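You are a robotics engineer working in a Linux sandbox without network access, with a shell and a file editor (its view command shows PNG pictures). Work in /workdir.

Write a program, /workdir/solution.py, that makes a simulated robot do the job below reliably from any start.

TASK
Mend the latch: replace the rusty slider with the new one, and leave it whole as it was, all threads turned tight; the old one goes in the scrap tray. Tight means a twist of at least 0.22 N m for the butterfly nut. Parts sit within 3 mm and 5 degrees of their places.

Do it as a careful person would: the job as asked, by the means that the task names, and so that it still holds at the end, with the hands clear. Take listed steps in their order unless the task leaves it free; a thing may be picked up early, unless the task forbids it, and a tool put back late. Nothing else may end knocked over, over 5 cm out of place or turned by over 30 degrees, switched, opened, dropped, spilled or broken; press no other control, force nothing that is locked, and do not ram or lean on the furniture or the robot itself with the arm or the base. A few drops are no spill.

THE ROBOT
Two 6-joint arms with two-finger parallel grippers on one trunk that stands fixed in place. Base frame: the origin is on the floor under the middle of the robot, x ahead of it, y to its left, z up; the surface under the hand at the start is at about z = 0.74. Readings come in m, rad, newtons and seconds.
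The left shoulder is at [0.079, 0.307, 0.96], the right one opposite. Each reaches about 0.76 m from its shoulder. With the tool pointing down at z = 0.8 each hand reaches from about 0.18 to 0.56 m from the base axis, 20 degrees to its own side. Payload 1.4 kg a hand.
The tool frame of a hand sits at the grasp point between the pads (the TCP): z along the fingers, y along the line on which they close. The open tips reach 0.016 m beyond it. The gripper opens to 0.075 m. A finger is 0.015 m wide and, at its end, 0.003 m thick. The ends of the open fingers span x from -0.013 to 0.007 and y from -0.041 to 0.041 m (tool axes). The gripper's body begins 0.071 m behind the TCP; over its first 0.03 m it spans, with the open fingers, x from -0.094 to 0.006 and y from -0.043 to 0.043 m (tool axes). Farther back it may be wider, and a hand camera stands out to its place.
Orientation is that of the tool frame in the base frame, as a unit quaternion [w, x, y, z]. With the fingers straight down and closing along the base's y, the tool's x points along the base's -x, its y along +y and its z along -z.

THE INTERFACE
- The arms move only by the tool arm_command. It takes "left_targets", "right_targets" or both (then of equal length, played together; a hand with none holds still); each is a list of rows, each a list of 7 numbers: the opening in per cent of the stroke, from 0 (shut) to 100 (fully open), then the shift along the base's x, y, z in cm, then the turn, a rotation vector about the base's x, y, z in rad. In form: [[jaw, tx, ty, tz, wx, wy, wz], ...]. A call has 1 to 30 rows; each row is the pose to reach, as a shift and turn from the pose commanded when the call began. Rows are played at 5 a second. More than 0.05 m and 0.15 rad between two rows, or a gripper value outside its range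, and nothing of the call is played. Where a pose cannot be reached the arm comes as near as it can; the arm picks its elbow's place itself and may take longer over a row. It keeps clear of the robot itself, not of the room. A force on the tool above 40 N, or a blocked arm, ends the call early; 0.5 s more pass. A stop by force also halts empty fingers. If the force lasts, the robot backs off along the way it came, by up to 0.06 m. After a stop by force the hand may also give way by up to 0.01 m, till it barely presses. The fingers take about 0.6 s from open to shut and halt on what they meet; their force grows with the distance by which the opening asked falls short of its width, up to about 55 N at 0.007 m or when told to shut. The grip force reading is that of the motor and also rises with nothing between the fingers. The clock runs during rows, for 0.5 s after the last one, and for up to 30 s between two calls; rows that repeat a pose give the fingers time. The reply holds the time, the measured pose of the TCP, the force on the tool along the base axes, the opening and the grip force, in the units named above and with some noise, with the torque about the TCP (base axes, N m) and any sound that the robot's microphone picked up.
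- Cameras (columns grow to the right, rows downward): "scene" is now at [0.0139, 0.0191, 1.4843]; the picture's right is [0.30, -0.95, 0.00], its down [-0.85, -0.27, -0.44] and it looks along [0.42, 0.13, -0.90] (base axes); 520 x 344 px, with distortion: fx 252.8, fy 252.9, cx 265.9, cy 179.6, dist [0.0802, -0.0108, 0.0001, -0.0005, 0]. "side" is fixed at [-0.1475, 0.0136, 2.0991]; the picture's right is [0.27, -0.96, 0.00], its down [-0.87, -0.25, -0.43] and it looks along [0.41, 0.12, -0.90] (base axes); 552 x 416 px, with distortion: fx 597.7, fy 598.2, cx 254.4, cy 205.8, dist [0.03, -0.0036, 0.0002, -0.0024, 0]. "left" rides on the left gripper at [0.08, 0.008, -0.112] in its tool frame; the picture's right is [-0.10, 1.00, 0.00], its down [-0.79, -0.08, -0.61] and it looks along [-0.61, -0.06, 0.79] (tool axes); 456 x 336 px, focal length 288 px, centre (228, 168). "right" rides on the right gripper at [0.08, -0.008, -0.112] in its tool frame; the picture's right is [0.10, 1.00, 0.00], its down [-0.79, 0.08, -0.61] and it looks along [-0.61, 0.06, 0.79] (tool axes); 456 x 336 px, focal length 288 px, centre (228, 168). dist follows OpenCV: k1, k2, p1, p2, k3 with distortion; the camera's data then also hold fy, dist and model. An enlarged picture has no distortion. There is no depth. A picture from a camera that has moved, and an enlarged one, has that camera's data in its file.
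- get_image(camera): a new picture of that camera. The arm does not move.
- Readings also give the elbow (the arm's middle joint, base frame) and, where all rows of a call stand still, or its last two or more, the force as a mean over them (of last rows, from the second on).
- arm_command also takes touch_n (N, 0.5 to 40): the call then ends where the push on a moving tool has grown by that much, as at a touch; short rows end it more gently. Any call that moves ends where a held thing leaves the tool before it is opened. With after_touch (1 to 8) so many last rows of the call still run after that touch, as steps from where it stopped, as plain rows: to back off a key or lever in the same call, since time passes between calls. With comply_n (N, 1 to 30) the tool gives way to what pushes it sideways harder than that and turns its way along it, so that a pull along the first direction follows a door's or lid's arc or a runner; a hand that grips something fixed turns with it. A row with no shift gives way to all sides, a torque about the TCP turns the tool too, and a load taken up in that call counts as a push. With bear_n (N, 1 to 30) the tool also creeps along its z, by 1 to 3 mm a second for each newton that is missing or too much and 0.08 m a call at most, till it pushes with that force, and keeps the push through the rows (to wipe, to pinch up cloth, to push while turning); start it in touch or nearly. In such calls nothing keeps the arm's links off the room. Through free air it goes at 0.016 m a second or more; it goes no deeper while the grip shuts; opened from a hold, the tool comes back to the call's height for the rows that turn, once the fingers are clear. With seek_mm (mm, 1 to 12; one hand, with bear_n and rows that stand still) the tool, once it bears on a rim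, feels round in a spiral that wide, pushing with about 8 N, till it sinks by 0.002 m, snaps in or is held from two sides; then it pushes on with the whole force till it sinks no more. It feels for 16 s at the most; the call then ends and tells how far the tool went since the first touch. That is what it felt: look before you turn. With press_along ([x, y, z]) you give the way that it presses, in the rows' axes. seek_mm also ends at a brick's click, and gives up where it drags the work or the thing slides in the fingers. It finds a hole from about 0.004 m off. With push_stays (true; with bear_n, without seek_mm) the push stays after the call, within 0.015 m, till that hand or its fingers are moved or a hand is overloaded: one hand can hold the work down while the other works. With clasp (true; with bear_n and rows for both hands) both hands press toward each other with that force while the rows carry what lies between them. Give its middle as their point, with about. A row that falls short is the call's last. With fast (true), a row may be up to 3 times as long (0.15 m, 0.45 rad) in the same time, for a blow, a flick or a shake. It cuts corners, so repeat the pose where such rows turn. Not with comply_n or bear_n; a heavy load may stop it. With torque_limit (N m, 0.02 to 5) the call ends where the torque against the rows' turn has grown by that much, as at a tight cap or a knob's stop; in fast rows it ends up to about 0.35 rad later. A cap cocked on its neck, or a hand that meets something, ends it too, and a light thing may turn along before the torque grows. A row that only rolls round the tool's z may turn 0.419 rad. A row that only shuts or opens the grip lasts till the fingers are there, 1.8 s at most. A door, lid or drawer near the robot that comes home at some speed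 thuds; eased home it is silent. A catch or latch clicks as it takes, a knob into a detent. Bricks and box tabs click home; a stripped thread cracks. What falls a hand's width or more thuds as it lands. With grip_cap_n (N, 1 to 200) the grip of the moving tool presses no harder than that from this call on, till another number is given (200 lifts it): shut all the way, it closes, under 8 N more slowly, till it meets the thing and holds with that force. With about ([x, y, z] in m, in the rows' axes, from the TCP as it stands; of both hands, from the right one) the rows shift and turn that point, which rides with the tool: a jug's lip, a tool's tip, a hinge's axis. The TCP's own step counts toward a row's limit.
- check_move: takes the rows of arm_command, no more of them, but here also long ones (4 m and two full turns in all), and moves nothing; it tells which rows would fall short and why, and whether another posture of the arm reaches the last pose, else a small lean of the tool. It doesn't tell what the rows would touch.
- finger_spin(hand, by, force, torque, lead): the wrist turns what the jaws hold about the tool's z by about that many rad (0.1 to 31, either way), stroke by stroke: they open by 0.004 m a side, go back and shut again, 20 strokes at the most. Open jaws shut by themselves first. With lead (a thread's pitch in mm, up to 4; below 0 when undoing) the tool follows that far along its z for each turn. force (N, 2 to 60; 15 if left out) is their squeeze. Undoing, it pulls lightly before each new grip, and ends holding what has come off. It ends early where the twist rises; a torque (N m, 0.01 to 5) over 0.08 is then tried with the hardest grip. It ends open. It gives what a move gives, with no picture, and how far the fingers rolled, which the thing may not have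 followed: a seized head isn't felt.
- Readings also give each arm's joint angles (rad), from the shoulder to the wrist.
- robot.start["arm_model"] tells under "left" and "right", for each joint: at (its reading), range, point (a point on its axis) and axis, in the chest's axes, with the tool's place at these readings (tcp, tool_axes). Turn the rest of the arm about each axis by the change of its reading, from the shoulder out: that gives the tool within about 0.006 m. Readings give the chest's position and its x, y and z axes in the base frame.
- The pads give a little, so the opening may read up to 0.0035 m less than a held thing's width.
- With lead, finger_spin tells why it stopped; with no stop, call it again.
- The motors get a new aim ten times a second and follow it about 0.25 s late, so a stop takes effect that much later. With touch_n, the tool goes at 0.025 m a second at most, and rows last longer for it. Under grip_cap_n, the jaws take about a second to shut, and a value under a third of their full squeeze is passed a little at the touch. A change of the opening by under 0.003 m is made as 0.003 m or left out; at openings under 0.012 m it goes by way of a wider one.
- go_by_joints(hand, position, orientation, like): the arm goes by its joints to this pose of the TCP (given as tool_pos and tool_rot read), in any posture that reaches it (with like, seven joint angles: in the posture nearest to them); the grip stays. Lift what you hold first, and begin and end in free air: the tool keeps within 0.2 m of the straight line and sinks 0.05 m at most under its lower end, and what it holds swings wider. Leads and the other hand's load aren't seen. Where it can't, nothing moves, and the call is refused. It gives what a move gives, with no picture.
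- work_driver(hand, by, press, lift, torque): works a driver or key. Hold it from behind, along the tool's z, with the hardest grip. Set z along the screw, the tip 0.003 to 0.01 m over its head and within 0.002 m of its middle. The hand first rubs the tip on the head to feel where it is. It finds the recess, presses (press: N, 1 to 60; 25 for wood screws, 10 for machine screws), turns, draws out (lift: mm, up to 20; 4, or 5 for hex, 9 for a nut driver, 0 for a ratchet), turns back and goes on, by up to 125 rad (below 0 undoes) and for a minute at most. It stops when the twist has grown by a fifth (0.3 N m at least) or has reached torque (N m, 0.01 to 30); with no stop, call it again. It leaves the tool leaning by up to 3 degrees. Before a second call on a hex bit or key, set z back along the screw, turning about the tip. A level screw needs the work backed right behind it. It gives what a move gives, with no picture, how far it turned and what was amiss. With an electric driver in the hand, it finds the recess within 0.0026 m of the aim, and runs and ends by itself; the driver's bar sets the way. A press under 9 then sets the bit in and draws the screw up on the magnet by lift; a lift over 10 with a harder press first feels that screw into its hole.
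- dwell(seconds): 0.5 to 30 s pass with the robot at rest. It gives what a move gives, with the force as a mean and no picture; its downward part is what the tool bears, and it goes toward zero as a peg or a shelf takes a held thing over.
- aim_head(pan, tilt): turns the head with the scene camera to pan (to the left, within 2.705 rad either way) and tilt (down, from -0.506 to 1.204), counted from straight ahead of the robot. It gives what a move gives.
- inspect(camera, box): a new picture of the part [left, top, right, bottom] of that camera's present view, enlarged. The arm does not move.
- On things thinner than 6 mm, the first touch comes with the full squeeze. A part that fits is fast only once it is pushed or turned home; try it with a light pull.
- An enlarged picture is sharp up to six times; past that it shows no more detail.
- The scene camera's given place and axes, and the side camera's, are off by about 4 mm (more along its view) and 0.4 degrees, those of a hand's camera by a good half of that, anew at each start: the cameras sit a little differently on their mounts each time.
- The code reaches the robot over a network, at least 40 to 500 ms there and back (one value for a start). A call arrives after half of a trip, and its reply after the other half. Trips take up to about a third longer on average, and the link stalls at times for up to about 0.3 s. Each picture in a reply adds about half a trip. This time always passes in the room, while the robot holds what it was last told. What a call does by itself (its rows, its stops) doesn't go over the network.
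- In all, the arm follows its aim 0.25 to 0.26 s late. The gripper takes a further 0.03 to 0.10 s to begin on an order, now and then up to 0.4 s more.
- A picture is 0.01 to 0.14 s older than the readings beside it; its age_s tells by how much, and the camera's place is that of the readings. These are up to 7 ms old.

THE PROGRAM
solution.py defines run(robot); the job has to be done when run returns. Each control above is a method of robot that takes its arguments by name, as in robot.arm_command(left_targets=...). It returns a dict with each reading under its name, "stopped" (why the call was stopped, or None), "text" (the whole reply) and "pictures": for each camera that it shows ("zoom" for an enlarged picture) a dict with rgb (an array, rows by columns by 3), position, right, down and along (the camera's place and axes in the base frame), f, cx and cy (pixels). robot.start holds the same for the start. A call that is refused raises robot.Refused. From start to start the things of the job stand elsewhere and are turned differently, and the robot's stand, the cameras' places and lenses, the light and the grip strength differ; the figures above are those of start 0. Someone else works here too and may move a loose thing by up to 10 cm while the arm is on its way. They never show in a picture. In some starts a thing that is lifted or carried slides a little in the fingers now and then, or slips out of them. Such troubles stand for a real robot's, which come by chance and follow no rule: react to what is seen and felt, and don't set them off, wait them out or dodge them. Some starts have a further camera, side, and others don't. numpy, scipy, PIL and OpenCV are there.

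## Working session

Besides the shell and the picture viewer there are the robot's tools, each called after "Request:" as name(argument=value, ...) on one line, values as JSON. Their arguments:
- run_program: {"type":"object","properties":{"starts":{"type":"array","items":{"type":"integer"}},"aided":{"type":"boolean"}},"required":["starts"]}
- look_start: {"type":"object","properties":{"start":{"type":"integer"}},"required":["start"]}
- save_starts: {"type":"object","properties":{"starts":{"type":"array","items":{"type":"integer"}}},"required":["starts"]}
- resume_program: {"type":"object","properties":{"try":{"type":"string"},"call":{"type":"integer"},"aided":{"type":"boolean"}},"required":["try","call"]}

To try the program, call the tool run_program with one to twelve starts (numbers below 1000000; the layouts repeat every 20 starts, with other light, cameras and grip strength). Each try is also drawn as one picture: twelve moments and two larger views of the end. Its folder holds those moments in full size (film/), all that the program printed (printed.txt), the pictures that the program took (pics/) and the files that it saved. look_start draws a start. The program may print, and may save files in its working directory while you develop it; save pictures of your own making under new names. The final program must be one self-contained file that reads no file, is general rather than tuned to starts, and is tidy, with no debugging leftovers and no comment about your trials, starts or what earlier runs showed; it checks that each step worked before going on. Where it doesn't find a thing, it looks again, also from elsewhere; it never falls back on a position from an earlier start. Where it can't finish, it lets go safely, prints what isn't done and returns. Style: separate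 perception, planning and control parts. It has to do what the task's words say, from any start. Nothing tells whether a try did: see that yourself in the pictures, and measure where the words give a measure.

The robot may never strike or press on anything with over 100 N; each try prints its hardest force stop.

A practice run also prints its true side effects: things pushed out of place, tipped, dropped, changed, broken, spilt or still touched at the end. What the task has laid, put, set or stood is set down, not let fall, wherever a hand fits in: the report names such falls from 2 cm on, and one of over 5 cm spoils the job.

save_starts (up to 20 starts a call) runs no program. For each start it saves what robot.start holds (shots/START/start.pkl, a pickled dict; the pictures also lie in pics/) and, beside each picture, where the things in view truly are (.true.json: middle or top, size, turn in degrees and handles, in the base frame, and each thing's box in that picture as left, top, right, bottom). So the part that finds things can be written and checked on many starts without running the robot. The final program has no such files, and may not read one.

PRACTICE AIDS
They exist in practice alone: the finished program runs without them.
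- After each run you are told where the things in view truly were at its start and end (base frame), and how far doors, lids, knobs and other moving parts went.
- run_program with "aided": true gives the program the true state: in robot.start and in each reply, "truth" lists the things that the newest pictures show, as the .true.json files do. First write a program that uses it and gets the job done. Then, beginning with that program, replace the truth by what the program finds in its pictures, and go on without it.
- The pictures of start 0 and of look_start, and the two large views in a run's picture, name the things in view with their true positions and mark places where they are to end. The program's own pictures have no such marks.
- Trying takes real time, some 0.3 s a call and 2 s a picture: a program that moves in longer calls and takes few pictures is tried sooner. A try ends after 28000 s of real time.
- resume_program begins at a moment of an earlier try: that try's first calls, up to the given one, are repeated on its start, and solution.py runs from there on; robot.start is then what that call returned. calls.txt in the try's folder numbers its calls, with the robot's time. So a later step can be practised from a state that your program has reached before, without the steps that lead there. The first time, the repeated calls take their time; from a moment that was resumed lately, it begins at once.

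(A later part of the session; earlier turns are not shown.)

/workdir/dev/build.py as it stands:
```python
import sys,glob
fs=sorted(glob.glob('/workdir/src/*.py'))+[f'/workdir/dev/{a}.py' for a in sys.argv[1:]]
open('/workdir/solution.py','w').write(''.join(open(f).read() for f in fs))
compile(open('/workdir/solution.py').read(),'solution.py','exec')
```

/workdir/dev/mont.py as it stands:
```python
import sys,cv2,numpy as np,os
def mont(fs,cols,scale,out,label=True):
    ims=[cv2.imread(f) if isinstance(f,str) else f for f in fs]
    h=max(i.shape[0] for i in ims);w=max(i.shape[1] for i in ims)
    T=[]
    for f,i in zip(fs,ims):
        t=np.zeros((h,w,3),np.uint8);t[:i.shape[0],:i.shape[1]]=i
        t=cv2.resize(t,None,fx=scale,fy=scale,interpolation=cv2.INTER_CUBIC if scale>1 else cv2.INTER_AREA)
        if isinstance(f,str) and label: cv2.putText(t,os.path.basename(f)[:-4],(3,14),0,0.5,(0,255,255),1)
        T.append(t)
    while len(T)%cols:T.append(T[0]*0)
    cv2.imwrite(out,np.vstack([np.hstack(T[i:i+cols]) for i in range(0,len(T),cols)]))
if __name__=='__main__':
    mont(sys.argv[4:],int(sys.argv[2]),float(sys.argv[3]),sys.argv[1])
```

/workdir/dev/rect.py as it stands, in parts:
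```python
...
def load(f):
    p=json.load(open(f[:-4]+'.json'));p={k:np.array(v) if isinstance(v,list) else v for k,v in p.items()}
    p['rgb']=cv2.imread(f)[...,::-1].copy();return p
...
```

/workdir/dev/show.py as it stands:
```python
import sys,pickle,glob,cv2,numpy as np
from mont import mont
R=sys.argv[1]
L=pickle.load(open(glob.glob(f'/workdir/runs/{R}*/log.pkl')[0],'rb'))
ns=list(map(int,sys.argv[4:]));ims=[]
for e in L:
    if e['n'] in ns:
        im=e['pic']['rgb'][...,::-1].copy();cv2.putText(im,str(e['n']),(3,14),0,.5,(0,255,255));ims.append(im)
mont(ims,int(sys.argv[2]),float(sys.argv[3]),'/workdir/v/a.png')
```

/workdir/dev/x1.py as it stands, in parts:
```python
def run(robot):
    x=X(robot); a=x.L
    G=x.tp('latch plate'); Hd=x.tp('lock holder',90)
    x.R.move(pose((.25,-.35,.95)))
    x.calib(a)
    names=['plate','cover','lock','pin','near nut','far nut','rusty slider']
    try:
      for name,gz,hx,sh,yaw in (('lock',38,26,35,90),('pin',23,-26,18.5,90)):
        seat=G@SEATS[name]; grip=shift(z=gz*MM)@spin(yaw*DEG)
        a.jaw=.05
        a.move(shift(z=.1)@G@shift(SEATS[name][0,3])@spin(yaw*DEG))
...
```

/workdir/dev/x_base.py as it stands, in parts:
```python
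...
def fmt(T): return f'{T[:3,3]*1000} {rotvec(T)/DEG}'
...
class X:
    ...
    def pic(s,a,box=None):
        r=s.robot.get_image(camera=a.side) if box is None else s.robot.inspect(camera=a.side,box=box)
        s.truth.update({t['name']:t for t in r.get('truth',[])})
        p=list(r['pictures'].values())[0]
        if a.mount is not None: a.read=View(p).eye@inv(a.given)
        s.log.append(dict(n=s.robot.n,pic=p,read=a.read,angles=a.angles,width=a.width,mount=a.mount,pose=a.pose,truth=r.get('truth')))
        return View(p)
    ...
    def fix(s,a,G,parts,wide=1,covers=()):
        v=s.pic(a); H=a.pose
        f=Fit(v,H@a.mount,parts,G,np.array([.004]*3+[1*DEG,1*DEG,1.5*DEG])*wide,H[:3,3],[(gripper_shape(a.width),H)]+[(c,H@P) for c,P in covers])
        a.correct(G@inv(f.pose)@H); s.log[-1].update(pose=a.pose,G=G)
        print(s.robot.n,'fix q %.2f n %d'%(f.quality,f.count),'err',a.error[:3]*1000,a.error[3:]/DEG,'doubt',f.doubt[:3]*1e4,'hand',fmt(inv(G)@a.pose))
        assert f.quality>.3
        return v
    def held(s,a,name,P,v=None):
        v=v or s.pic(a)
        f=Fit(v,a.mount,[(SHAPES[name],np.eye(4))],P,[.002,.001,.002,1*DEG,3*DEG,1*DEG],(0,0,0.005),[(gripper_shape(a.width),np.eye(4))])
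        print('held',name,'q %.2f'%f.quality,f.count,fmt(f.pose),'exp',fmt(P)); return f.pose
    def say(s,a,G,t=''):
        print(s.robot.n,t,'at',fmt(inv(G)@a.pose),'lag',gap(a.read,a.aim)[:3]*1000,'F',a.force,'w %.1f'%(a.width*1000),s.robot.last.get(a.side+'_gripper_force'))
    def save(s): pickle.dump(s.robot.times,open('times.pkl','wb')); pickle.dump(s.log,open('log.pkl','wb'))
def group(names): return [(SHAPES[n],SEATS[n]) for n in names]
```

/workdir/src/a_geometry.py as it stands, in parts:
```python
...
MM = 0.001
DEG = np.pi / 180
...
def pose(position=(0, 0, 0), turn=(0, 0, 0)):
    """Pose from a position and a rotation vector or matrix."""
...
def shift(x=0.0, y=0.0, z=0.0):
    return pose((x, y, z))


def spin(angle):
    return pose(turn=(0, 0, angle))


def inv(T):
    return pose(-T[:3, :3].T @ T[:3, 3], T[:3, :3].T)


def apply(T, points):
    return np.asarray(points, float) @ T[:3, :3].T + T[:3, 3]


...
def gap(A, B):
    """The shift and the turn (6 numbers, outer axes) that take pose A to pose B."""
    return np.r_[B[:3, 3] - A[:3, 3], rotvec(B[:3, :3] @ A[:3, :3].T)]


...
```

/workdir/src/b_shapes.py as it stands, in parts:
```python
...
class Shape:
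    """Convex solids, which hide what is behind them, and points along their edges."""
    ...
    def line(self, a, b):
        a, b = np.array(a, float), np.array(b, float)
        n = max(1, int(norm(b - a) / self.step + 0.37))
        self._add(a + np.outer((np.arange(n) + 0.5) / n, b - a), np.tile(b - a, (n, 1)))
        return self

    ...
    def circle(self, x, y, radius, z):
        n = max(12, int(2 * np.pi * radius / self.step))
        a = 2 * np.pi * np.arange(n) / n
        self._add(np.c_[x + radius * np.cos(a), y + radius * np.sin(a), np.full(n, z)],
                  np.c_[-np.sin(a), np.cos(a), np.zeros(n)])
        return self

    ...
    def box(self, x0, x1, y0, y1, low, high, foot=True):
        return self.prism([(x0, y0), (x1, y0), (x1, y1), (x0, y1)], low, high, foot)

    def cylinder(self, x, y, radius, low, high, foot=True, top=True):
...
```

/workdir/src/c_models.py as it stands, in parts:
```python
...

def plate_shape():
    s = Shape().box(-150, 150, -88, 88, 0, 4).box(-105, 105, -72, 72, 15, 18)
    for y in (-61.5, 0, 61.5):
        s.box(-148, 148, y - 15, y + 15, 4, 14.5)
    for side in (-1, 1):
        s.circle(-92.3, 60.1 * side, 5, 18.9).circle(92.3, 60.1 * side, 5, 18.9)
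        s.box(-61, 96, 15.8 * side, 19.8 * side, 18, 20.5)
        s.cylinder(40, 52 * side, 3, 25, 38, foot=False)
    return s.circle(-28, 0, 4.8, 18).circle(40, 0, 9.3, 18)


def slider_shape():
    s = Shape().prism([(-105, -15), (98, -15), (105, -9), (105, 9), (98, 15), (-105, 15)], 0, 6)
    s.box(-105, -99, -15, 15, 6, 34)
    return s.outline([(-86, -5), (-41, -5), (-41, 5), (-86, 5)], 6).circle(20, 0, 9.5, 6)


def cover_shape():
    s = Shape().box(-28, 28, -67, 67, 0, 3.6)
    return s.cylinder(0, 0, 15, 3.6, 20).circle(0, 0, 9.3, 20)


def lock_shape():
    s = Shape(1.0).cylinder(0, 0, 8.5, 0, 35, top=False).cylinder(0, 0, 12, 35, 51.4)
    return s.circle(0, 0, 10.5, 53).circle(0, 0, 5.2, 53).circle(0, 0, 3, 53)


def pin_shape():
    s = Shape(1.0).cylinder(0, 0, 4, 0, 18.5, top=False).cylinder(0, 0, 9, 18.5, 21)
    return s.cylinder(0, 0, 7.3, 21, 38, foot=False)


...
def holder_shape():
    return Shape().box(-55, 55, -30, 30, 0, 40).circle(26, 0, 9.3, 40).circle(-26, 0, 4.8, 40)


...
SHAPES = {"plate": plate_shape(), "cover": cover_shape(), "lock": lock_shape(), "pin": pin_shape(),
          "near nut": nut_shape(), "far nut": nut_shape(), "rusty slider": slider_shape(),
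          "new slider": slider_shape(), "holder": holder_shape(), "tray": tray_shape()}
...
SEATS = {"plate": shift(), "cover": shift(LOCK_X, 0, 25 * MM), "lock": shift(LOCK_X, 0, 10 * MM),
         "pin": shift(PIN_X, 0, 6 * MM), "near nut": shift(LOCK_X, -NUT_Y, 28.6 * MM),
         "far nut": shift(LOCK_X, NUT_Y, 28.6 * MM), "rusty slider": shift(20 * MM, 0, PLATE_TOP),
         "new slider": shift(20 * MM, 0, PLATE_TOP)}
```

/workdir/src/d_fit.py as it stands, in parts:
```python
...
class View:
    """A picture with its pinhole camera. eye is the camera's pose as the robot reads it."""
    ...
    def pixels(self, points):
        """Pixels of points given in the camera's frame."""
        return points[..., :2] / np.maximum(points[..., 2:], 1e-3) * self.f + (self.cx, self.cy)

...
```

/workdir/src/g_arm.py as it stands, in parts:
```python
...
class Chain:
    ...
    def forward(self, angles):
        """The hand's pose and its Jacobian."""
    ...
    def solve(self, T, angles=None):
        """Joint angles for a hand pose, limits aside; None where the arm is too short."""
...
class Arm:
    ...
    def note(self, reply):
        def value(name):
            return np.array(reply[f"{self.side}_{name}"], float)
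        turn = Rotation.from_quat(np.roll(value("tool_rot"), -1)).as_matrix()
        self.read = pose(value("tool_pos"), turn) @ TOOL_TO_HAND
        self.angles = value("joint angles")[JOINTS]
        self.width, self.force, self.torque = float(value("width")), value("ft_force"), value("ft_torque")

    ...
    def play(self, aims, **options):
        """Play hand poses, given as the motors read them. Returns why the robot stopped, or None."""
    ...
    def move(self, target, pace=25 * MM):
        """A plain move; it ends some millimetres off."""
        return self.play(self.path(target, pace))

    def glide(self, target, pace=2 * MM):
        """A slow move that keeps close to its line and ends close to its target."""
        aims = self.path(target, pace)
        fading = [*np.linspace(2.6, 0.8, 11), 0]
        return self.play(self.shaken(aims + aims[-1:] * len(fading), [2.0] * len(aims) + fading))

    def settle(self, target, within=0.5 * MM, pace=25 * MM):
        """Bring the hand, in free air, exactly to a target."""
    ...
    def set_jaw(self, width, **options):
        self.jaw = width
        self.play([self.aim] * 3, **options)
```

View /workdir/v/b.png

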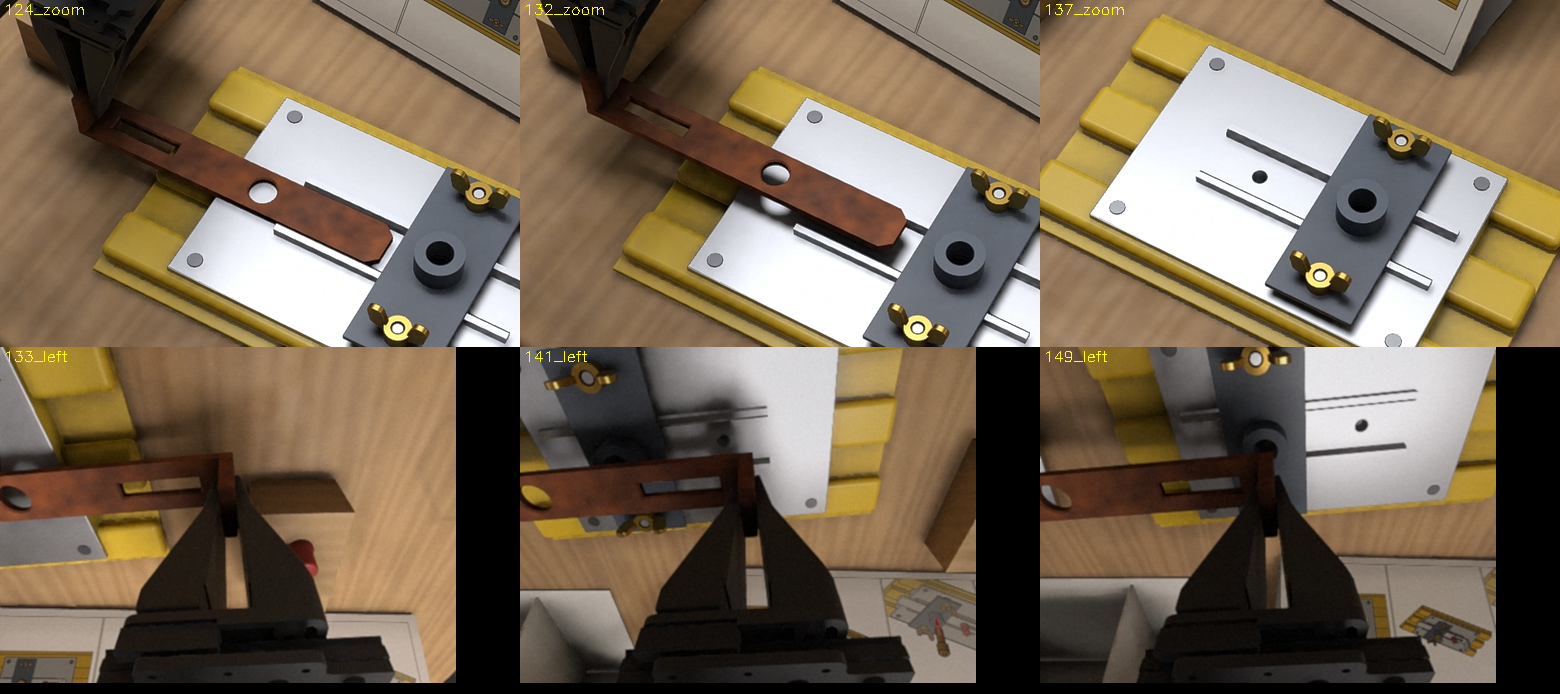

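```bash
cd /workdir && python3 - <<'E'
import re
s=open('src/c_models.py').read()
old=s[s.index('def plate_shape'):s.index('def slider_shape')]
new='''def plate_shape():
    s = Shape().box(-150, 150, -88, 88, 0, 4.2).box(-105, 105, -72, 72, 15, 18)
    for y in (-61, 0, 61):
        s.box(-148.5, 148.5, y - 14.4, y + 14.4, 4.2, 14)
    for side in (-1, 1):
        s.circle(-92.2, 60 * side, 5, 18.8).circle(92.2, 60 * side, 5, 18.8)
        s.box(-60, 95.7, 15.7 * side, 19.8 * side, 18, 22)
        s.cylinder(40, 52 * side, 3, 25, 38, foot=False)
    return s.circle(-28, 0, 4.5, 18)


'''
s=s.replace(old,new)
s=s.replace('circle(0, 0, 9.3, 20)','circle(0, 0, 8.3, 20)').replace('cylinder(0, 0, 8.5, 0, 35, top=False)','cylinder(0, 0, 8.1, 0, 35, top=False)')
s=s.replace('cylinder(0, 0, 4, 0, 18.5, top=False).cylinder(0, 0, 9, 18.5, 21)','cylinder(0, 0, 3.8, 1.5, 19, top=False).cylinder(0, 0, 9, 19, 21.3)').replace('cylinder(0, 0, 7.3, 21, 38, foot=False)','cylinder(0, 0, 7.2, 21.3, 38, foot=False)')
s=s.replace('circle(26, 0, 9.3, 40).circle(-26, 0, 4.8, 40)','circle(26, 0, 9.2, 40).circle(-26, 0, 4.7, 40)')
open('src/c_models.py','w').write(s)
import json,glob
for i in range(20):
    T={}
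    for f in glob.glob(f'shots/{i}/pics/*.true.json'):
        for t in json.load(open(f))['things']: T[t['name']]=t
    print(i,' | '.join(f"{n[:8]} {T[n]['centre'][0]:.3f} {T[n]['centre'][1]:.3f} {T[n]['yaw']:.0f}" if n in T else n+' --' for n in ('latch plate','lock holder','slider','scrap tray','latch leaflet','radio leaflet')), [n for n in T if n not in ('latch plate','lock holder','slider','scrap tray','latch leaflet','radio leaflet','latch cover','stop pin','butterfly nut','cylinder lock','rusty slider','scrap')])
E
```

```text
0 latch pl 0.374 0.243 -103 | lock hol 0.440 0.530 -90 | slider 0.419 -0.013 32 | scrap tr 0.405 -0.169 -93 | latch le 0.618 0.461 -91 | radio le 0.659 -0.040 90 []
1 latch pl 0.384 0.278 -84 | lock hol 0.440 0.530 -90 | slider 0.367 0.053 -10 | scrap tr 0.378 -0.121 -108 | latch le 0.628 0.461 -92 | radio le 0.659 -0.040 90 []
2 latch pl 0.393 0.186 -82 | lock hol 0.440 0.430 -90 | slider 0.422 -0.077 -165 | scrap tr 0.367 -0.245 -88 | latch le 0.636 0.298 -90 | radio le 0.659 -0.140 90 []
3 latch pl 0.408 0.293 -73 | lock hol 0.490 0.580 -90 | slider 0.472 0.045 29 | scrap tr 0.451 -0.136 -104 | latch le 0.674 0.470 -90 | radio leaflet -- []
4 latch pl 0.430 0.291 -104 | lock hol 0.490 0.580 -90 | slider 0.441 0.069 173 | scrap tr 0.434 -0.071 -68 | latch leaflet -- | radio leaflet -- []
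5 latch pl 0.306 0.298 -92 | lock hol 0.390 0.530 -90 | slider 0.330 0.038 -49 | scrap tr 0.320 -0.142 -100 | latch le 0.573 0.448 -94 | radio le 0.609 -0.040 90 []
6 latch pl 0.468 0.210 -101 | lock hol 0.540 0.480 -90 | slider 0.522 -0.048 25 | scrap tr 0.492 -0.224 -95 | latch leaflet -- | radio leaflet -- []
7 latch pl 0.376 0.260 -88 | lock hol 0.390 0.530 -90 | slider 0.321 -0.017 -14 | scrap tr 0.345 -0.134 -95 | latch le 0.591 0.420 -90 | radio le 0.609 -0.040 90 []
8 latch pl 0.466 0.187 -76 | lock hol 0.540 0.480 -90 | slider 0.469 -0.071 -166 | scrap tr 0.469 -0.212 -86 | latch le 0.725 0.365 -92 | radio leaflet -- []
9 latch pl 0.404 0.218 -82 | lock hol 0.440 0.530 -90 | slider 0.415 -0.036 -164 | scrap tr 0.398 -0.199 -116 | latch le 0.633 0.412 -91 | radio le 0.659 -0.040 90 []
10 latch pl 0.286 0.288 -106 | lock hol 0.340 0.580 -90 | slider 0.288 0.045 -22 | scrap tr 0.295 -0.141 -77 | latch le 0.541 0.470 -90 | radio le 0.559 0.010 90 []
11 latch pl 0.359 0.343 -92 | lock holder -- | slider 0.366 0.068 -174 | scrap tr 0.377 -0.056 -88 | latch leaflet -- | radio le 0.659 0.060 90 []
12 latch pl 0.352 0.314 -85 | lock hol 0.440 0.580 -90 | slider 0.399 0.070 154 | scrap tr 0.374 -0.112 -109 | latch le 0.622 0.522 -90 | radio le 0.659 0.010 90 []
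13 latch pl 0.354 0.337 -95 | lock hol 0.440 0.580 -90 | slider 0.361 0.096 18 | scrap tr 0.409 -0.117 -72 | latch le 0.623 0.521 -94 | radio le 0.659 0.010 90 []
14 latch pl 0.317 0.307 -108 | lock hol 0.390 0.530 -90 | slider 0.325 0.075 6 | scrap tr 0.359 -0.141 -120 | latch le 0.575 0.419 -90 | radio le 0.609 -0.040 90 []
15 latch pl 0.387 0.169 -104 | lock hol 0.440 0.530 -90 | slider 0.436 -0.044 -173 | scrap tr 0.408 -0.199 -98 | latch le 0.636 0.399 -91 | radio le 0.659 -0.040 90 []
16 latch pl 0.337 0.196 -88 | lock hol 0.390 0.480 -90 | slider 0.338 -0.056 29 | scrap tr 0.359 -0.222 -78 | latch le 0.574 0.364 -88 | radio le 0.609 -0.090 90 []
17 latch pl 0.416 0.172 -83 | lock hol 0.490 0.530 -90 | slider 0.384 -0.052 -10 | scrap tr 0.434 -0.158 -94 | latch le 0.681 0.444 -92 | radio leaflet -- []
18 latch pl 0.434 0.222 -95 | lock hol 0.490 0.480 -90 | slider 0.432 -0.020 27 | scrap tr 0.432 -0.231 -99 | latch le 0.671 0.364 -87 | radio leaflet -- []
19 latch pl 0.409 0.266 -74 | lock hol 0.490 0.580 -90 | slider 0.389 0.008 -5 | scrap tr 0.463 -0.122 -84 | latch leaflet -- | radio leaflet -- []
```

```bash
cd /workdir && cat > dev/x4.py <<'E'
def run(robot):
    x=X(robot); a=x.L; robot=x.robot; a.jaw=0
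    G=pose((.384,.278,.74),(0,0,-84*DEG)); Hd=shift(.44,.53,.74)
    v=x.pic(a); a.given=inv(a.read)@v.eye; a.mount=shift(-.0012,-.0007,.003)@a.given
    a.aim=shift(z=.005)@a.read
    a.error=np.r_[.0015,.0025,.0013,.4*DEG,-3.6*DEG,.2*DEG]
    names=['plate','cover','near nut','far nut']
    sc=View(robot.get_image(camera='scene')['pictures']['scene'])
    def head(P,w=44,show=()):
        u,v=sc.pixels(apply(inv(sc.eye),P)); r=robot.inspect(camera='scene',box=[int(u-w),int(v-w*.66),int(u+w),int(v+w*.66)])
        x.log.append(dict(n=robot.n,pic=r['pictures']['zoom'],truth=r['truth'])); print(robot.n,[(t['name'],t['centre'],t['yaw'],t['tilt'],t['foot_top_z']) for t in r['truth'] if t['name'] in show])
    try:
      print(robot.dwell(seconds=.5)['text'])
      a.play([a.aim]); x.say(a,G,'still')
      a.aim=a.read
      seat=G@SEATS['rusty slider']; grip=shift(-.102,0,.010)@spin(90*DEG)
      a.glide(seat@shift(-.12,0,.0)@grip,3*MM); x.say(a,G,'down')
      head(apply(G,[-.08,0,.02]),show=['rusty slider'])
      for d in (100,50,0):
          a.glide(seat@shift(-d*MM)@grip,5*MM); x.say(a,G,'push')
      head(apply(G,[0,0,.02]),show=['rusty slider','latch plate'])
      names.append('rusty slider')
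      a.set_jaw(.02); a.move(shift(z=.06)@a.pose)
      print('CALL',robot.n)
      hp=[(SHAPES['holder'],np.eye(4)),(SHAPES['lock'],shift(.026,0,.005)),(SHAPES['pin'],shift(-.026,0,.021))]
      for name,gz,hx,sh in (('pin',23,-26,19),('lock',38,26,35)):
        park=Hd@shift(hx*MM,0,(40-sh)*MM); grip=shift(z=gz*MM)@spin(90*DEG); seat=G@SEATS[name]
        a.jaw=.035
        a.move(shift(z=.06)@park@grip); x.fix(a,Hd,hp,1.5)
        a.settle(shift(z=.02)@park@grip); x.fix(a,Hd,hp)
        a.settle(park@grip,pace=4*MM); x.fix(a,Hd,hp)
        a.set_jaw(0); x.say(a,Hd,'shut'); x.fix(a,Hd,hp); hp.pop()
        P=inv(a.pose)@park
        a.glide(shift(z=.045)@park@grip,4*MM); x.say(a,Hd,'up')
        P=x.held(a,name,P,x.pic(a,[152,60,304,172]))
        a.move(shift(z=.06)@seat@inv(P)); x.fix(a,G,group(names),1.5,[(SHAPES[name],P)])
        for k in range(2):
            a.settle(shift(z=(sh+4)*MM)@seat@inv(P)); x.fix(a,G,group(names),.5,[(SHAPES[name],P)])
        for z in (sh-5,8,4,0,-4,-8,-12,-18):
            r=a.glide(shift(z=z*MM)@seat@inv(P)); x.say(a,G,'down %d'%z); print('    foot',fmt(inv(seat)@a.pose@P))
            if z>5: assert gap(a.read,a.aim)[2]>-.003
            if z in(0,-18): head(apply(G,[0,0,.02]),show=['stop pin','cylinder lock','latch plate'])
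        for z in (0,2,4):
            a.glide(shift(z=z*MM)@seat@inv(P)); x.say(a,G,'pull %d'%z); print('    foot',fmt(inv(seat)@a.pose@P))
        a.glide(seat@inv(P))
        a.set_jaw(.04); names.append(name)
        a.move(shift(z=.05)@a.pose)
        head(apply(G,[0,0,.02]),show=['stop pin','cylinder lock','latch plate','rusty slider'])
        print('CALL',robot.n)
    finally: x.save()
E
python3 dev/build.py x_base x4
```

```text
(no output)
```

Request:
resume_program(try="010_start1", call=104, aided=true)

```text
start 1: the program crashed; ended at 340 s after 41 calls; force stops 0; side effects: dr pin is still touched; picture: runs/011_start1/film.png
truly, at the start (base frame, m): latch plate middle [0.384, 0.278, 0.759], turned -84.0 degrees; slider middle [0.367, 0.053, 0.757], turned -10.0 degrees; latch cover middle [0.388, 0.238, 0.775], turned -84.0 degrees; stop pin middle [0.381, 0.306, 0.765], turned -84.0 degrees; butterfly nut middle [0.336, 0.233, 0.78], turned -84.0 degrees; butterfly nut middle [0.44, 0.244, 0.78], turned -84.0 degrees; cylinder lock middle [0.388, 0.238, 0.776], turned -84.0 degrees; rusty slider middle [0.386, 0.258, 0.775], turned -84.0 degrees; scrap top [0.378, -0.121, 0.744], turned -108.0 degrees; lock holder middle [0.44, 0.53, 0.76], turned -90.0 degrees; scrap tray middle [0.378, -0.121, 0.752], turned -108.0 degrees; latch leaflet middle [0.628, 0.461, 0.873], turned -92.0 degrees; radio leaflet middle [0.659, -0.04, 0.873], turned 90.0 degrees
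truly, at the end (base frame, m): latch plate middle [0.385, 0.276, 0.759], turned -84.0 degrees; slider middle [0.367, 0.053, 0.757], turned -10.0 degrees; latch cover middle [0.389, 0.236, 0.775], turned -84.0 degrees; stop pin middle [0.383, 0.303, 0.783], turned -85.0 degrees; butterfly nut middle [0.337, 0.231, 0.78], turned -84.0 degrees; butterfly nut middle [0.441, 0.241, 0.78], turned -84.0 degrees; cylinder lock middle [0.464, 0.53, 0.772], turned 0.0 degrees; rusty slider middle [0.385, 0.272, 0.775], turned -84.0 degrees; scrap top [0.378, -0.121, 0.744], turned -108.0 degrees; lock holder middle [0.439, 0.53, 0.76], turned -88.0 degrees; latch leaflet middle [0.628, 0.461, 0.873], turned -92.0 degrees; scrap tray middle [0.378, -0.121, 0.752], turned -108.0 degrees; radio leaflet middle [0.659, -0.04, 0.873], turned 90.0 degrees
 -0.0001, 0.9601]
chest axes: [[1.0, 0.0, 0.0], [0.0, 1.0, 0.0], [0.0, 0.0, 1.0]]
head pan, tilt: [0.6, 1.1]
4 still at [-201.8   -0.1   47.1] [ 0.  -0.1 90.2] lag [0. 0. 5.] F [ 2.1  0.3 -3.3] w 6.7 60.2
5 down at [-200.5    0.3   30.3] [-0.2 -0.4 90.2] lag [-0.5  1.5 -2.3] F [ 1.  -0.3 -0.8] w 6.7 59.9
6 [('rusty slider', [0.373, 0.379, 0.776], -84.0, 1, [0.758, 0.794])]
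7 push at [-180.     0.2   29.6] [-0.3 -0.5 90. ] lag [-0.4  1.9 -1.6] F [ 0.5 -0.2 -2.2] w 6.7 60.1
9 push at [-130.6   -0.5   30.3] [ 0.  -0.1 90.1] lag [ 0.4  1.5 -2.3] F [-1.6 -0.5 -1.9] w 6.7 59.9
11 push at [-114.6    1.6   30.3] [ 3.5  2.7 89.8] lag [  1.8 -32.6  -2.3] F [ 0.2 13.4 -4. ] w 7.5 60.3
12 [('latch plate', [0.385, 0.276, 0.759], -84.0, 0, [0.74, 0.778]), ('rusty slider', [0.383, 0.294, 0.776], -84.0, 1, [0.758, 0.794])]
CALL 14
16 fix q 0.68 n 451 err [-0.1  7.7  2.7] [ 1.  -3.  -1.7] doubt [9.3 7.4 9.2] hand [-26.7   1.3 114.7] [ 0.6 -1.6 87.7]
21 fix q 0.70 n 484 err [-0.4  7.4  1.8] [ 1.  -2.9 -1.7] doubt [2.4 3.5 5.7] hand [-26.3   1.4  61.4] [ 0.   0.1 90. ]
26 fix q 0.69 n 501 err [-0.5  7.2  2.1] [ 0.9 -2.8 -1.7] doubt [1.8 3.  5.2] hand [-25.9   0.8  45.2] [-0.1  0.  90.3]
27 shut at [-25.9   0.1  45.3] [ 0.   0.2 90.2] lag [-0.1  0.1 -0.5] F [-1.5 -1.4 -0.7] w 14.1 59.6
28 fix q 0.68 n 451 err [-0.4  7.5  2.2] [ 0.9 -3.  -1.7] doubt [2.1 2.9 5.1] hand [-25.9   0.9  45.1] [-0.2  0.1 90.3]
30 up at [-26.8  -1.7  86. ] [ 0.3  0.4 89.9] lag [0.8 1.7 3. ] F [-1.2 -0.5 -0.8] w 14.1 60.2
held pin q 0.51 73 [ -0.4   0.1 -23.7] [  0.9  -0.6 -90.3] exp [ -0.8   0.1 -24.1] [  0.2  -0.1 -90.3]
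33 fix q 0.51 n 1522 err [0.6 4.3 1.3] [ 0.1 -3.1  0.7] doubt [2.7 3.  2.8] hand [-26.6   2.3  86. ] [-1.6  0.5 93.1]
35 fix q 0.52 n 1453 err [0.8 3.2 1.4] [-0.2 -3.   0.5] doubt [1.4 1.9 2. ] hand [-26.8   0.5  53. ] [-1.1  0.4 90.1]
40 fix q 0.52 n 1421 err [0.8 3.5 1.7] [-0.2 -3.   0.5] doubt [1.5 1.9 2.1] hand [-28.3   2.5  53.6] [-0.9  0.1 90.2]
41 down 14 at [-27.8   2.6  47.8] [-0.3  0.5 90.4] lag [-1.8  0.  -4.2] F [ 1.  -0.7  3.1] w 13.9 60.1
    foot [ 0.1  1.9 18.1] [0.4 0.3 0. ]
Traceback (most recent call last):
  File "solution.py", line 687, in run
    if z>5: assert gap(a.read,a.aim)[2]>-.003
                   ^^^^^^^^^^^^^^^^^^^^^^^^^^
AssertionError
```

```bash
cd /workdir && tail -12 runs/011_start1/calls.txt | cut -c1-400; cd dev; python3 show.py 011 3 1 6 12 28 31 35 40; cat x2.py; cat ../runs/009_start1/printed.txt | head -70
```

```text
134 313.3 s arm_command
135 313.5 s inspect
136 316.7 s arm_command
137 316.9 s get_image
138 320.9 s arm_command
139 321.1 s get_image
140 324.9 s arm_command
141 328.2 s arm_command
142 331.5 s arm_command
143 334.8 s arm_command
144 335.0 s get_image
145 339.7 s arm_command
import itertools
def run(robot):
    x=X(robot); a=x.L; rng=np.random.default_rng(0)
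    x.R.move(pose((.25,-.35,.95)))
    for P in ((.3,.25,.85),(.49,.2,.85)):
        a.move(pose(P))
        for name,amps in [('A',np.linspace(1.8,.8,12)),('B',np.linspace(3,.8,12)),('C',np.linspace(2.5,1,7)),('E',np.linspace(3,.8,12))]:
            D=[]
            for k in range(9):
                T=nudged(pose(P),rng.normal(size=6)*6*np.array([.001]*3+[.003]*3))
                q=a.chain.solve(T);J=a.chain.forward(q)[1];d=a.STICKING
                if name=='E': d=min((d*np.array((1,)+s) for s in itertools.product((1,-1),repeat=5)),key=lambda d:norm(J[:3]@d))
                a.play([nudged(T,J@d*s*(-1)**i) for i,s in enumerate([*amps,0])])
                D.append(np.r_[(q-a.chain.solve(a.read)),gap(a.read,T)[:3]]*1000)
            print(P[0],name,np.mean(D,0),np.std(D,0),(J@d)[:3]*1000, np.sign(d) if name=='E' else '')
0.3 A [ 0.   0.7 -5.   0.5 -1.  -2.3  1.6 -0.4  0.8] [1.2 1.8 1.7 2.3 0.8 1.9 0.8 0.3 0.4] [ 5.3 -0.7 -1.8] 
0.3 B [-0.2 -0.  -3.1 -0.5 -1.6 -0.5  1.2 -0.4  0.6] [1.8 2.4 2.  1.8 1.1 2.8 0.5 0.5 0.5] [ 5.3 -0.9 -1.6] 
0.3 C [-0.9  0.5 -4.2  2.4 -1.7 -4.4  0.9 -0.   0.8] [1.3 2.3 3.2 3.8 1.6 2.8 0.8 0.4 0.6] [ 5.2 -0.7 -1.9] 
0.3 E [-0.8  0.1 -4.5  1.4 -0.6 -1.1  1.3 -0.1  0.9] [1.5 1.4 1.9 2.4 2.  1.9 0.5 0.2 0.3] [-0.2  0.1  0.7] [ 1. -1.  1. -1.  1.  1.]
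   !! 45 arm_command ['the left forearm leant on something, up to 5 N']
0.49 A [ 0.   2.1 -9.3  5.2 -1.  -1.3  0.9 -0.3  1.3] [1.5 3.1 6.3 4.4 1.4 1.2 1.8 0.7 1.7] [ 3.9 -2.1 -4.2] 
   !! 50 arm_command ['the left forearm leant on something, up to 11 N', 'stopped in row 3 (left hand): the arm was blocked; the commanded pose is now the measured one']
   !! 51 arm_command ['the left forearm leant on something, up to 5 N']
   !! 57 arm_command ['the left forearm leant on something, up to 5 N']
0.49 B [ 1.3 -0.9 -6.   8.9 -3.  -2.7 -0.8 -0.8  2. ] [ 1.8  8.3 20.9  4.   1.4  1.6  4.9  0.9  1.9] [ 4.  -2.1 -4.2] 
0.49 C [  1.9   2.  -16.6  17.   -2.8  -2.7  -0.5  -1.2   3.4] [1.6 3.  5.8 3.9 1.1 1.3 0.6 0.8 0.7] [ 3.7 -2.  -4.5] 
0.49 E [  1.4  -0.4 -14.8  12.2  -1.9  -2.2   0.7  -1.    3.8] [1.4 3.3 4.9 1.8 1.2 1.7 0.8 0.5 1.4] [ 0.7 -0.6  3.1] [ 1. -1.  1. -1.  1. -1.]
```

View /workdir/v/a.png

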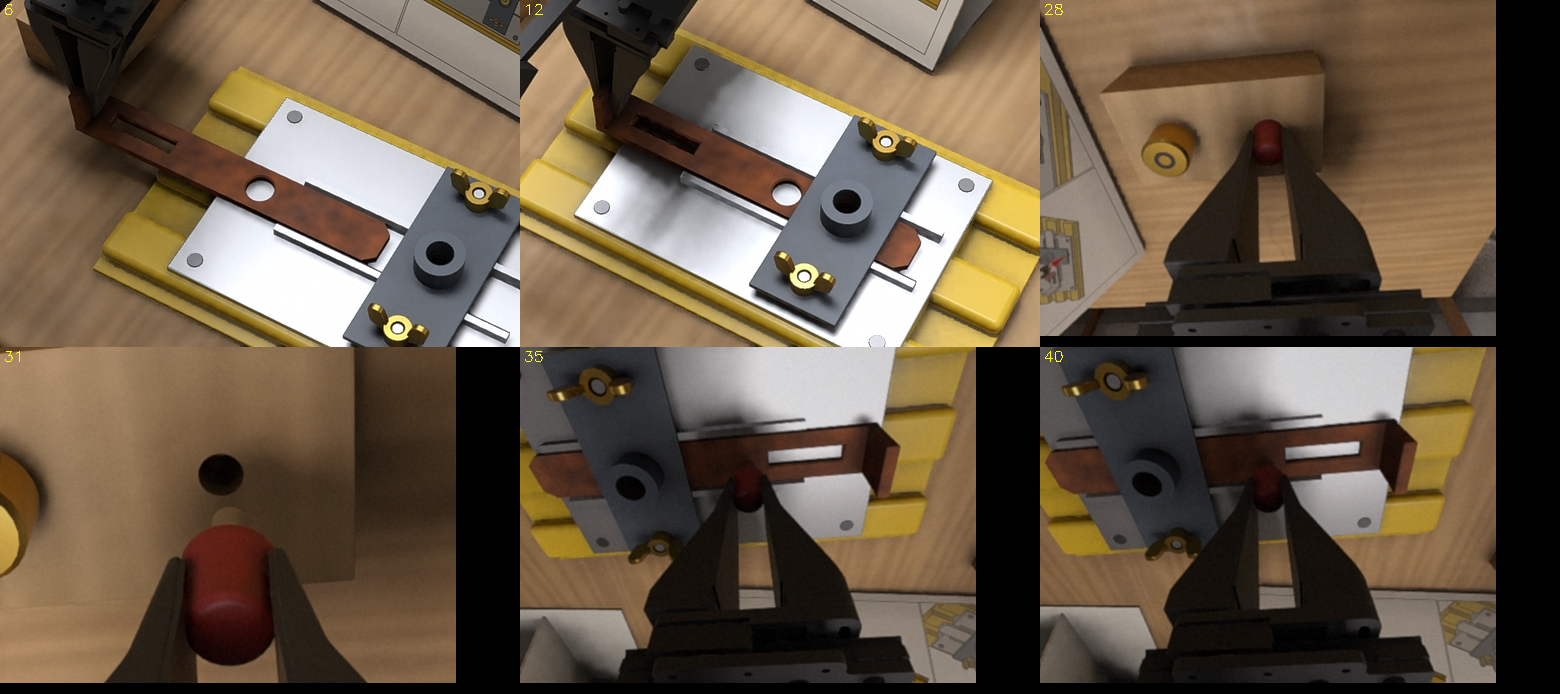

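```bash
cd /workdir
cat > dev/x5.py <<'E'
def run(robot):
    x=X(robot); a=x.L; rng=np.random.default_rng(0); robot=x.robot
    x.R.move(pose((.25,-.35,.95)))
    D=[]
    for P in ((.29,.25,.85),(.39,.3,.85),(.47,.33,.85)):
        T=pose(P,(0,0,0 if P[0]<.45 else 1.2))
        a.move(T); q0=a.chain.solve(T); c=np.zeros(6); d=np.ones(6)
        for k in range(90):
            d=np.where(np.abs(c)>np.array([.016,.03,.035,.025,.022,.02]),-np.sign(c),d)
            c=c+d*rng.choice([0,.001,.002,.004,.008,.016],6)
            n=2 if k<60 else 4
            a.play([a.chain.forward(q0+c)[0]]*n)
            e=[P[0],k,c.copy(),a.chain.solve(a.read)-q0,a.angles.copy(),a.force,a.torque]
            if k%6==0:
                a.note(robot.dwell(seconds=2)); e.append(a.chain.solve(a.read)-q0)
            D.append(e)
    x.log=D; x.save()
E
python3 dev/build.py x_base x5
```

```text
(no output)
```

Request:
run_program(starts=[8], aided=true)

```text
start 8: the program ran to its end; ended at 454 s after 319 calls; force stops 0; side effects: none; picture: runs/012_start8/film.png
truly, at the start (base frame, m): latch plate middle [0.466, 0.187, 0.759], turned -76.0 degrees; slider middle [0.469, -0.071, 0.757], turned -166.0 degrees; latch cover middle [0.475, 0.148, 0.775], turned -76.0 degrees; stop pin middle [0.459, 0.214, 0.765], turned -76.0 degrees; butterfly nut middle [0.425, 0.135, 0.78], turned -76.0 degrees; butterfly nut middle [0.526, 0.16, 0.78], turned -76.0 degrees; cylinder lock middle [0.475, 0.148, 0.776], turned -76.0 degrees; rusty slider middle [0.471, 0.167, 0.775], turned -76.0 degrees; scrap top [0.469, -0.212, 0.744], turned -86.0 degrees; scrap tray middle [0.469, -0.212, 0.752], turned -86.0 degrees; lock holder middle [0.54, 0.48, 0.76],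 turned -90.0 degrees; latch leaflet middle [0.725, 0.365, 0.873], turned -92.0 degrees
truly, at the end (base frame, m): latch plate middle [0.466, 0.187, 0.759], turned -76.0 degrees; slider middle [0.469, -0.071, 0.757], turned -166.0 degrees; latch cover middle [0.475, 0.148, 0.775], turned -76.0 degrees; stop pin middle [0.459, 0.214, 0.765], turned -76.0 degrees; butterfly nut middle [0.425, 0.135, 0.78], turned -76.0 degrees; butterfly nut middle [0.526, 0.16, 0.78], turned -76.0 degrees; cylinder lock middle [0.475, 0.148, 0.776], turned -76.0 degrees; rusty slider middle [0.471, 0.167, 0.775], turned -76.0 degrees; scrap top [0.469, -0.212, 0.744], turned -86.0 degrees; lock holder middle [0.54, 0.48, 0.76], turned -90.0 degrees; latch leaflet middle [0.725, 0.365, 0.873], turned -92.0 degrees; scrap tray middle [0.469, -0.212, 0.752], turned -86.0 degrees
```

```bash
cd /workdir/dev && cat > t.py <<'E'
from lib import *
D=pickle.load(open('../runs/012_start8/log.pkl','rb'))
ims=[]
for P in (.29,.39,.47):
    E=[e for e in D if e[0]==P]
    c=np.array([e[2] for e in E])*1000;q=np.array([e[3] for e in E])*1000
    print(P,'creep',np.abs(np.array([e[7]-e[3] for e in E if len(e)>7])*1000).mean(0))
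    for j in range(6):
        im=np.full((300,300,3),255,'u1');s=2.8
        f=lambda a,b:(int(150+s*a),int(150-s*b))
        cv2.line(im,f(-60,-60),f(60,60),(200,200,200));cv2.line(im,f(-60,0),f(60,0),(200,200,200));cv2.line(im,f(0,-60),f(0,60),(200,200,200))
        for k in range(1,len(E)): cv2.line(im,f(c[k-1,j],q[k-1,j]),f(c[k,j],q[k,j]),(255,0,0) if k<60 else (0,0,255),1,cv2.LINE_AA)
        ims.append(im)
        dq=np.diff(q[:,j],prepend=q[0,j]);lag=(c-q)[:,j]
        print(' j',j+1,'up %.1f +-%.1f'%(lag[dq>1.5].mean(),lag[dq>1.5].std()),'down %.1f +-%.1f'%(lag[dq<-1.5].mean(),lag[dq<-1.5].std()))
mont(ims,6,.9,'../v/a.png')
E
python3 t.py
```

```text
0.29 creep [0.4 0.5 0.6 0.5 0.3 0.5]
 j 1 up 1.9 +-2.7 down -3.0 +-1.9
 j 2 up 6.2 +-6.0 down -10.0 +-4.8
 j 3 up 3.7 +-4.5 down -7.3 +-2.8
 j 4 up 7.2 +-5.4 down -8.3 +-4.8
 j 5 up 5.4 +-4.5 down -6.6 +-3.7
 j 6 up 3.4 +-4.7 down -4.8 +-3.3
0.39 creep [0.3 0.5 0.8 0.6 0.1 0.3]
 j 1 up 3.9 +-1.9 down -2.1 +-2.1
 j 2 up 9.2 +-4.9 down -15.1 +-4.8
 j 3 up 2.1 +-6.0 down -8.0 +-5.7
 j 4 up 9.4 +-5.1 down -5.0 +-8.7
 j 5 up 5.3 +-4.9 down -4.3 +-6.2
 j 6 up 6.2 +-3.1 down -5.1 +-3.6
0.47 creep [0.3 0.8 1.4 1.4 0.3 0.4]
 j 1 up 2.7 +-2.2 down -2.6 +-2.0
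 j 2 up 7.8 +-9.1 down -13.2 +-9.3
 j 3 up 0.1 +-5.0 down -7.5 +-5.2
 j 4 up 9.4 +-6.5 down -1.3 +-7.4
 j 5 up 6.7 +-4.2 down -5.5 +-4.9
 j 6 up 4.0 +-4.8 down -5.2 +-3.9
```

View /workdir/v/a.png

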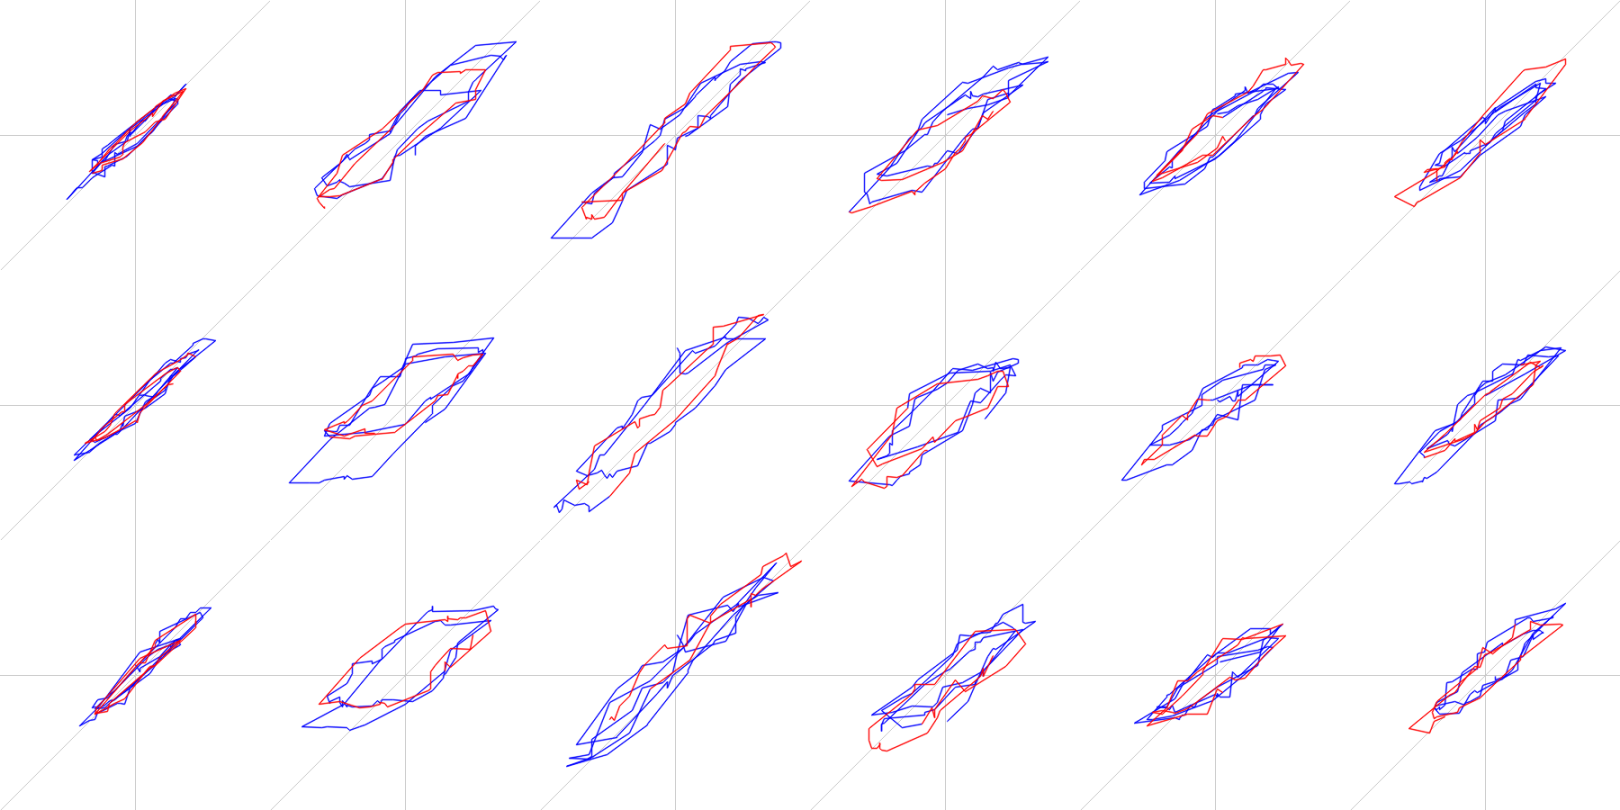

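```bash
cd /workdir/dev && sed -i 's/q=np.array(\[e\[3\] for e in E\])\*1000/q1=np.array([e[3] for e in E])*1000;q=np.array([e[4] for e in E])*1000;q=q-q.mean(0)+q1.mean(0);print((q-q1).std(0));print(np.c_[c[:,1],q[:,1],c[:,2],q[:,2],c[:,3],q[:,3],c[:,0],q[:,0]][:45]) if P==.39 else 0/' t.py && python3 t.py
```

```text
[0.8 1.  1.1 1.1 1.1 1.2]
0.29 creep [0.4 0.5 0.6 0.5 0.3 0.5]
 j 1 up 1.7 +-2.9 down -2.9 +-2.0
 j 2 up 8.2 +-3.3 down -10.0 +-3.4
 j 3 up 4.5 +-2.9 down -7.7 +-2.6
 j 4 up 7.3 +-4.8 down -6.4 +-6.4
 j 5 up 6.6 +-3.3 down -6.3 +-4.4
 j 6 up 3.7 +-4.3 down -5.1 +-3.8
[0.7 0.9 1.3 1.2 0.7 1. ]
[[  8.   -5.5   1.   20.8  16.   -4.8   2.    3. ]
 [ 16.   -0.5   2.   19.8  24.    5.2   4.    3. ]
 [ 32.   20.5   2.   13.8  26.   14.2   4.    3. ]
 [ 16.   18.5   4.   12.8  22.   14.2   8.    2. ]
 [  0.   17.5   5.   12.8  20.   17.2  12.    5. ]
 [ -8.    1.5  21.   22.8  19.   14.2  12.    7. ]
 [-12.   -0.5  37.   33.8  19.   16.2  16.   12. ]
 [-12.   -0.5  35.   33.8  17.   16.2  32.   26. ]
 [-14.   -1.5  34.   33.8  13.   16.2  28.   26. ]
 [-30.  -14.5  33.   33.8   5.   12.2  27.   26. ]
 [-46.  -29.5  29.   33.8   1.    9.2  23.   24. ]
 [-38.  -29.5  25.   33.8  -3.    7.2  23.   24. ]
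 [-34.  -29.5  24.   29.8 -11.    3.2  15.   17. ]
 [-32.  -29.5  16.   22.8 -12.    2.2  14.   16. ]
 [-24.  -29.5   8.   20.8 -14.   -8.8   6.   10. ]
 [-24.  -28.5   7.   19.8 -22.  -10.8  -2.   -2. ]
 [-23.  -28.5  -9.    5.8 -38.  -31.8 -18.  -14. ]
 [-21.  -28.5 -13.    1.8 -22.  -29.8 -17.  -14. ]
 [-13.  -28.5 -14.    1.8 -21.  -31.8 -16.  -14. ]
 [ -5.  -19.5 -15.   -0.2 -19.  -29.8   0.   -7. ]
 [ 11.   -5.5 -17.   -3.2 -18.  -29.8   4.   -0. ]
 [ 11.   -1.5 -21.   -8.2 -18.  -29.8   8.    3. ]
 [ 19.    8.5 -21.   -8.2 -14.  -25.8   9.    5. ]
 [ 23.   10.5 -23.   -8.2 -14.  -25.8  17.   14. ]
 [ 31.   20.5 -39.  -26.2 -10.  -24.8  15.   14. ]
 [ 31.   20.5 -35.  -26.2  -9.  -20.8  14.   14. ]
 [ 29.   20.5 -31.  -26.2   7.  -10.8  10.   10. ]
 [ 29.   22.5 -29.  -28.2  11.    2.2  10.    9. ]
 [ 29.   22.5 -28.  -28.2  12.    5.2  -6.   -5. ]
 [ 13.   22.5 -27.  -28.2  14.    5.2  -8.   -5. ]
 [  5.   20.5 -26.  -28.2  18.    5.2 -24.  -23. ]
 [  4.   18.5 -25.  -28.2  18.   12.2  -8.  -12. ]
 [  0.   18.5 -23.  -28.2  19.   10.2  -7.  -10. ]
 [  0.   15.5 -15.  -22.2  21.   12.2   9.    5. ]
 [ -1.   13.5 -11.  -14.2  29.   16.2  25.   23. ]
 [ -9.    8.5 -10.  -14.2  29.   17.2  25.   21. ]
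 [-13.    6.5  -2.  -12.2  27.   19.2  21.   21. ]
 [-14.    4.5   0.   -8.2  11.   16.2  20.   19. ]
 [-30.   -7.5   0.   -7.2   3.   16.2  18.   19. ]
 [-32.  -12.5   8.   -1.2  -5.    5.2  18.   17. ]
 [-16.  -10.5  16.    8.8 -13.   -3.8  14.   17. ]
 [  0.   -7.5  20.   13.8 -21.  -10.8  12.   17. ]
 [  8.    1.5  36.   26.8 -21.  -15.8   8.   12. ]
 [ 10.    3.5  20.   26.8 -22.  -15.8  -8.   -5. ]
 [ 10.    1.5  20.   26.8 -22.  -18.8 -24.  -19. ]]
0.39 creep [0.3 0.5 0.8 0.6 0.1 0.3]
 j 1 up 3.8 +-2.3 down -1.8 +-2.6
 j 2 up 10.1 +-4.4 down -14.3 +-7.3
 j 3 up 4.9 +-4.3 down -9.8 +-3.9
 j 4 up 10.6 +-4.1 down -5.5 +-7.7
 j 5 up 5.9 +-4.6 down -4.7 +-5.0
 j 6 up 5.8 +-4.4 down -5.4 +-3.4
[0.6 1.1 1.6 1.6 0.9 1. ]
0.47 creep [0.3 0.8 1.4 1.4 0.3 0.4]
 j 1 up 2.6 +-2.0 down -2.4 +-2.1
 j 2 up 9.6 +-7.1 down -17.6 +-5.1
 j 3 up 1.4 +-3.7 down -8.6 +-4.7
 j 4 up 10.7 +-5.3 down -2.5 +-6.0
 j 5 up 6.2 +-4.7 down -4.6 +-5.9
 j 6 up 5.1 +-3.1 down -5.8 +-4.1
```

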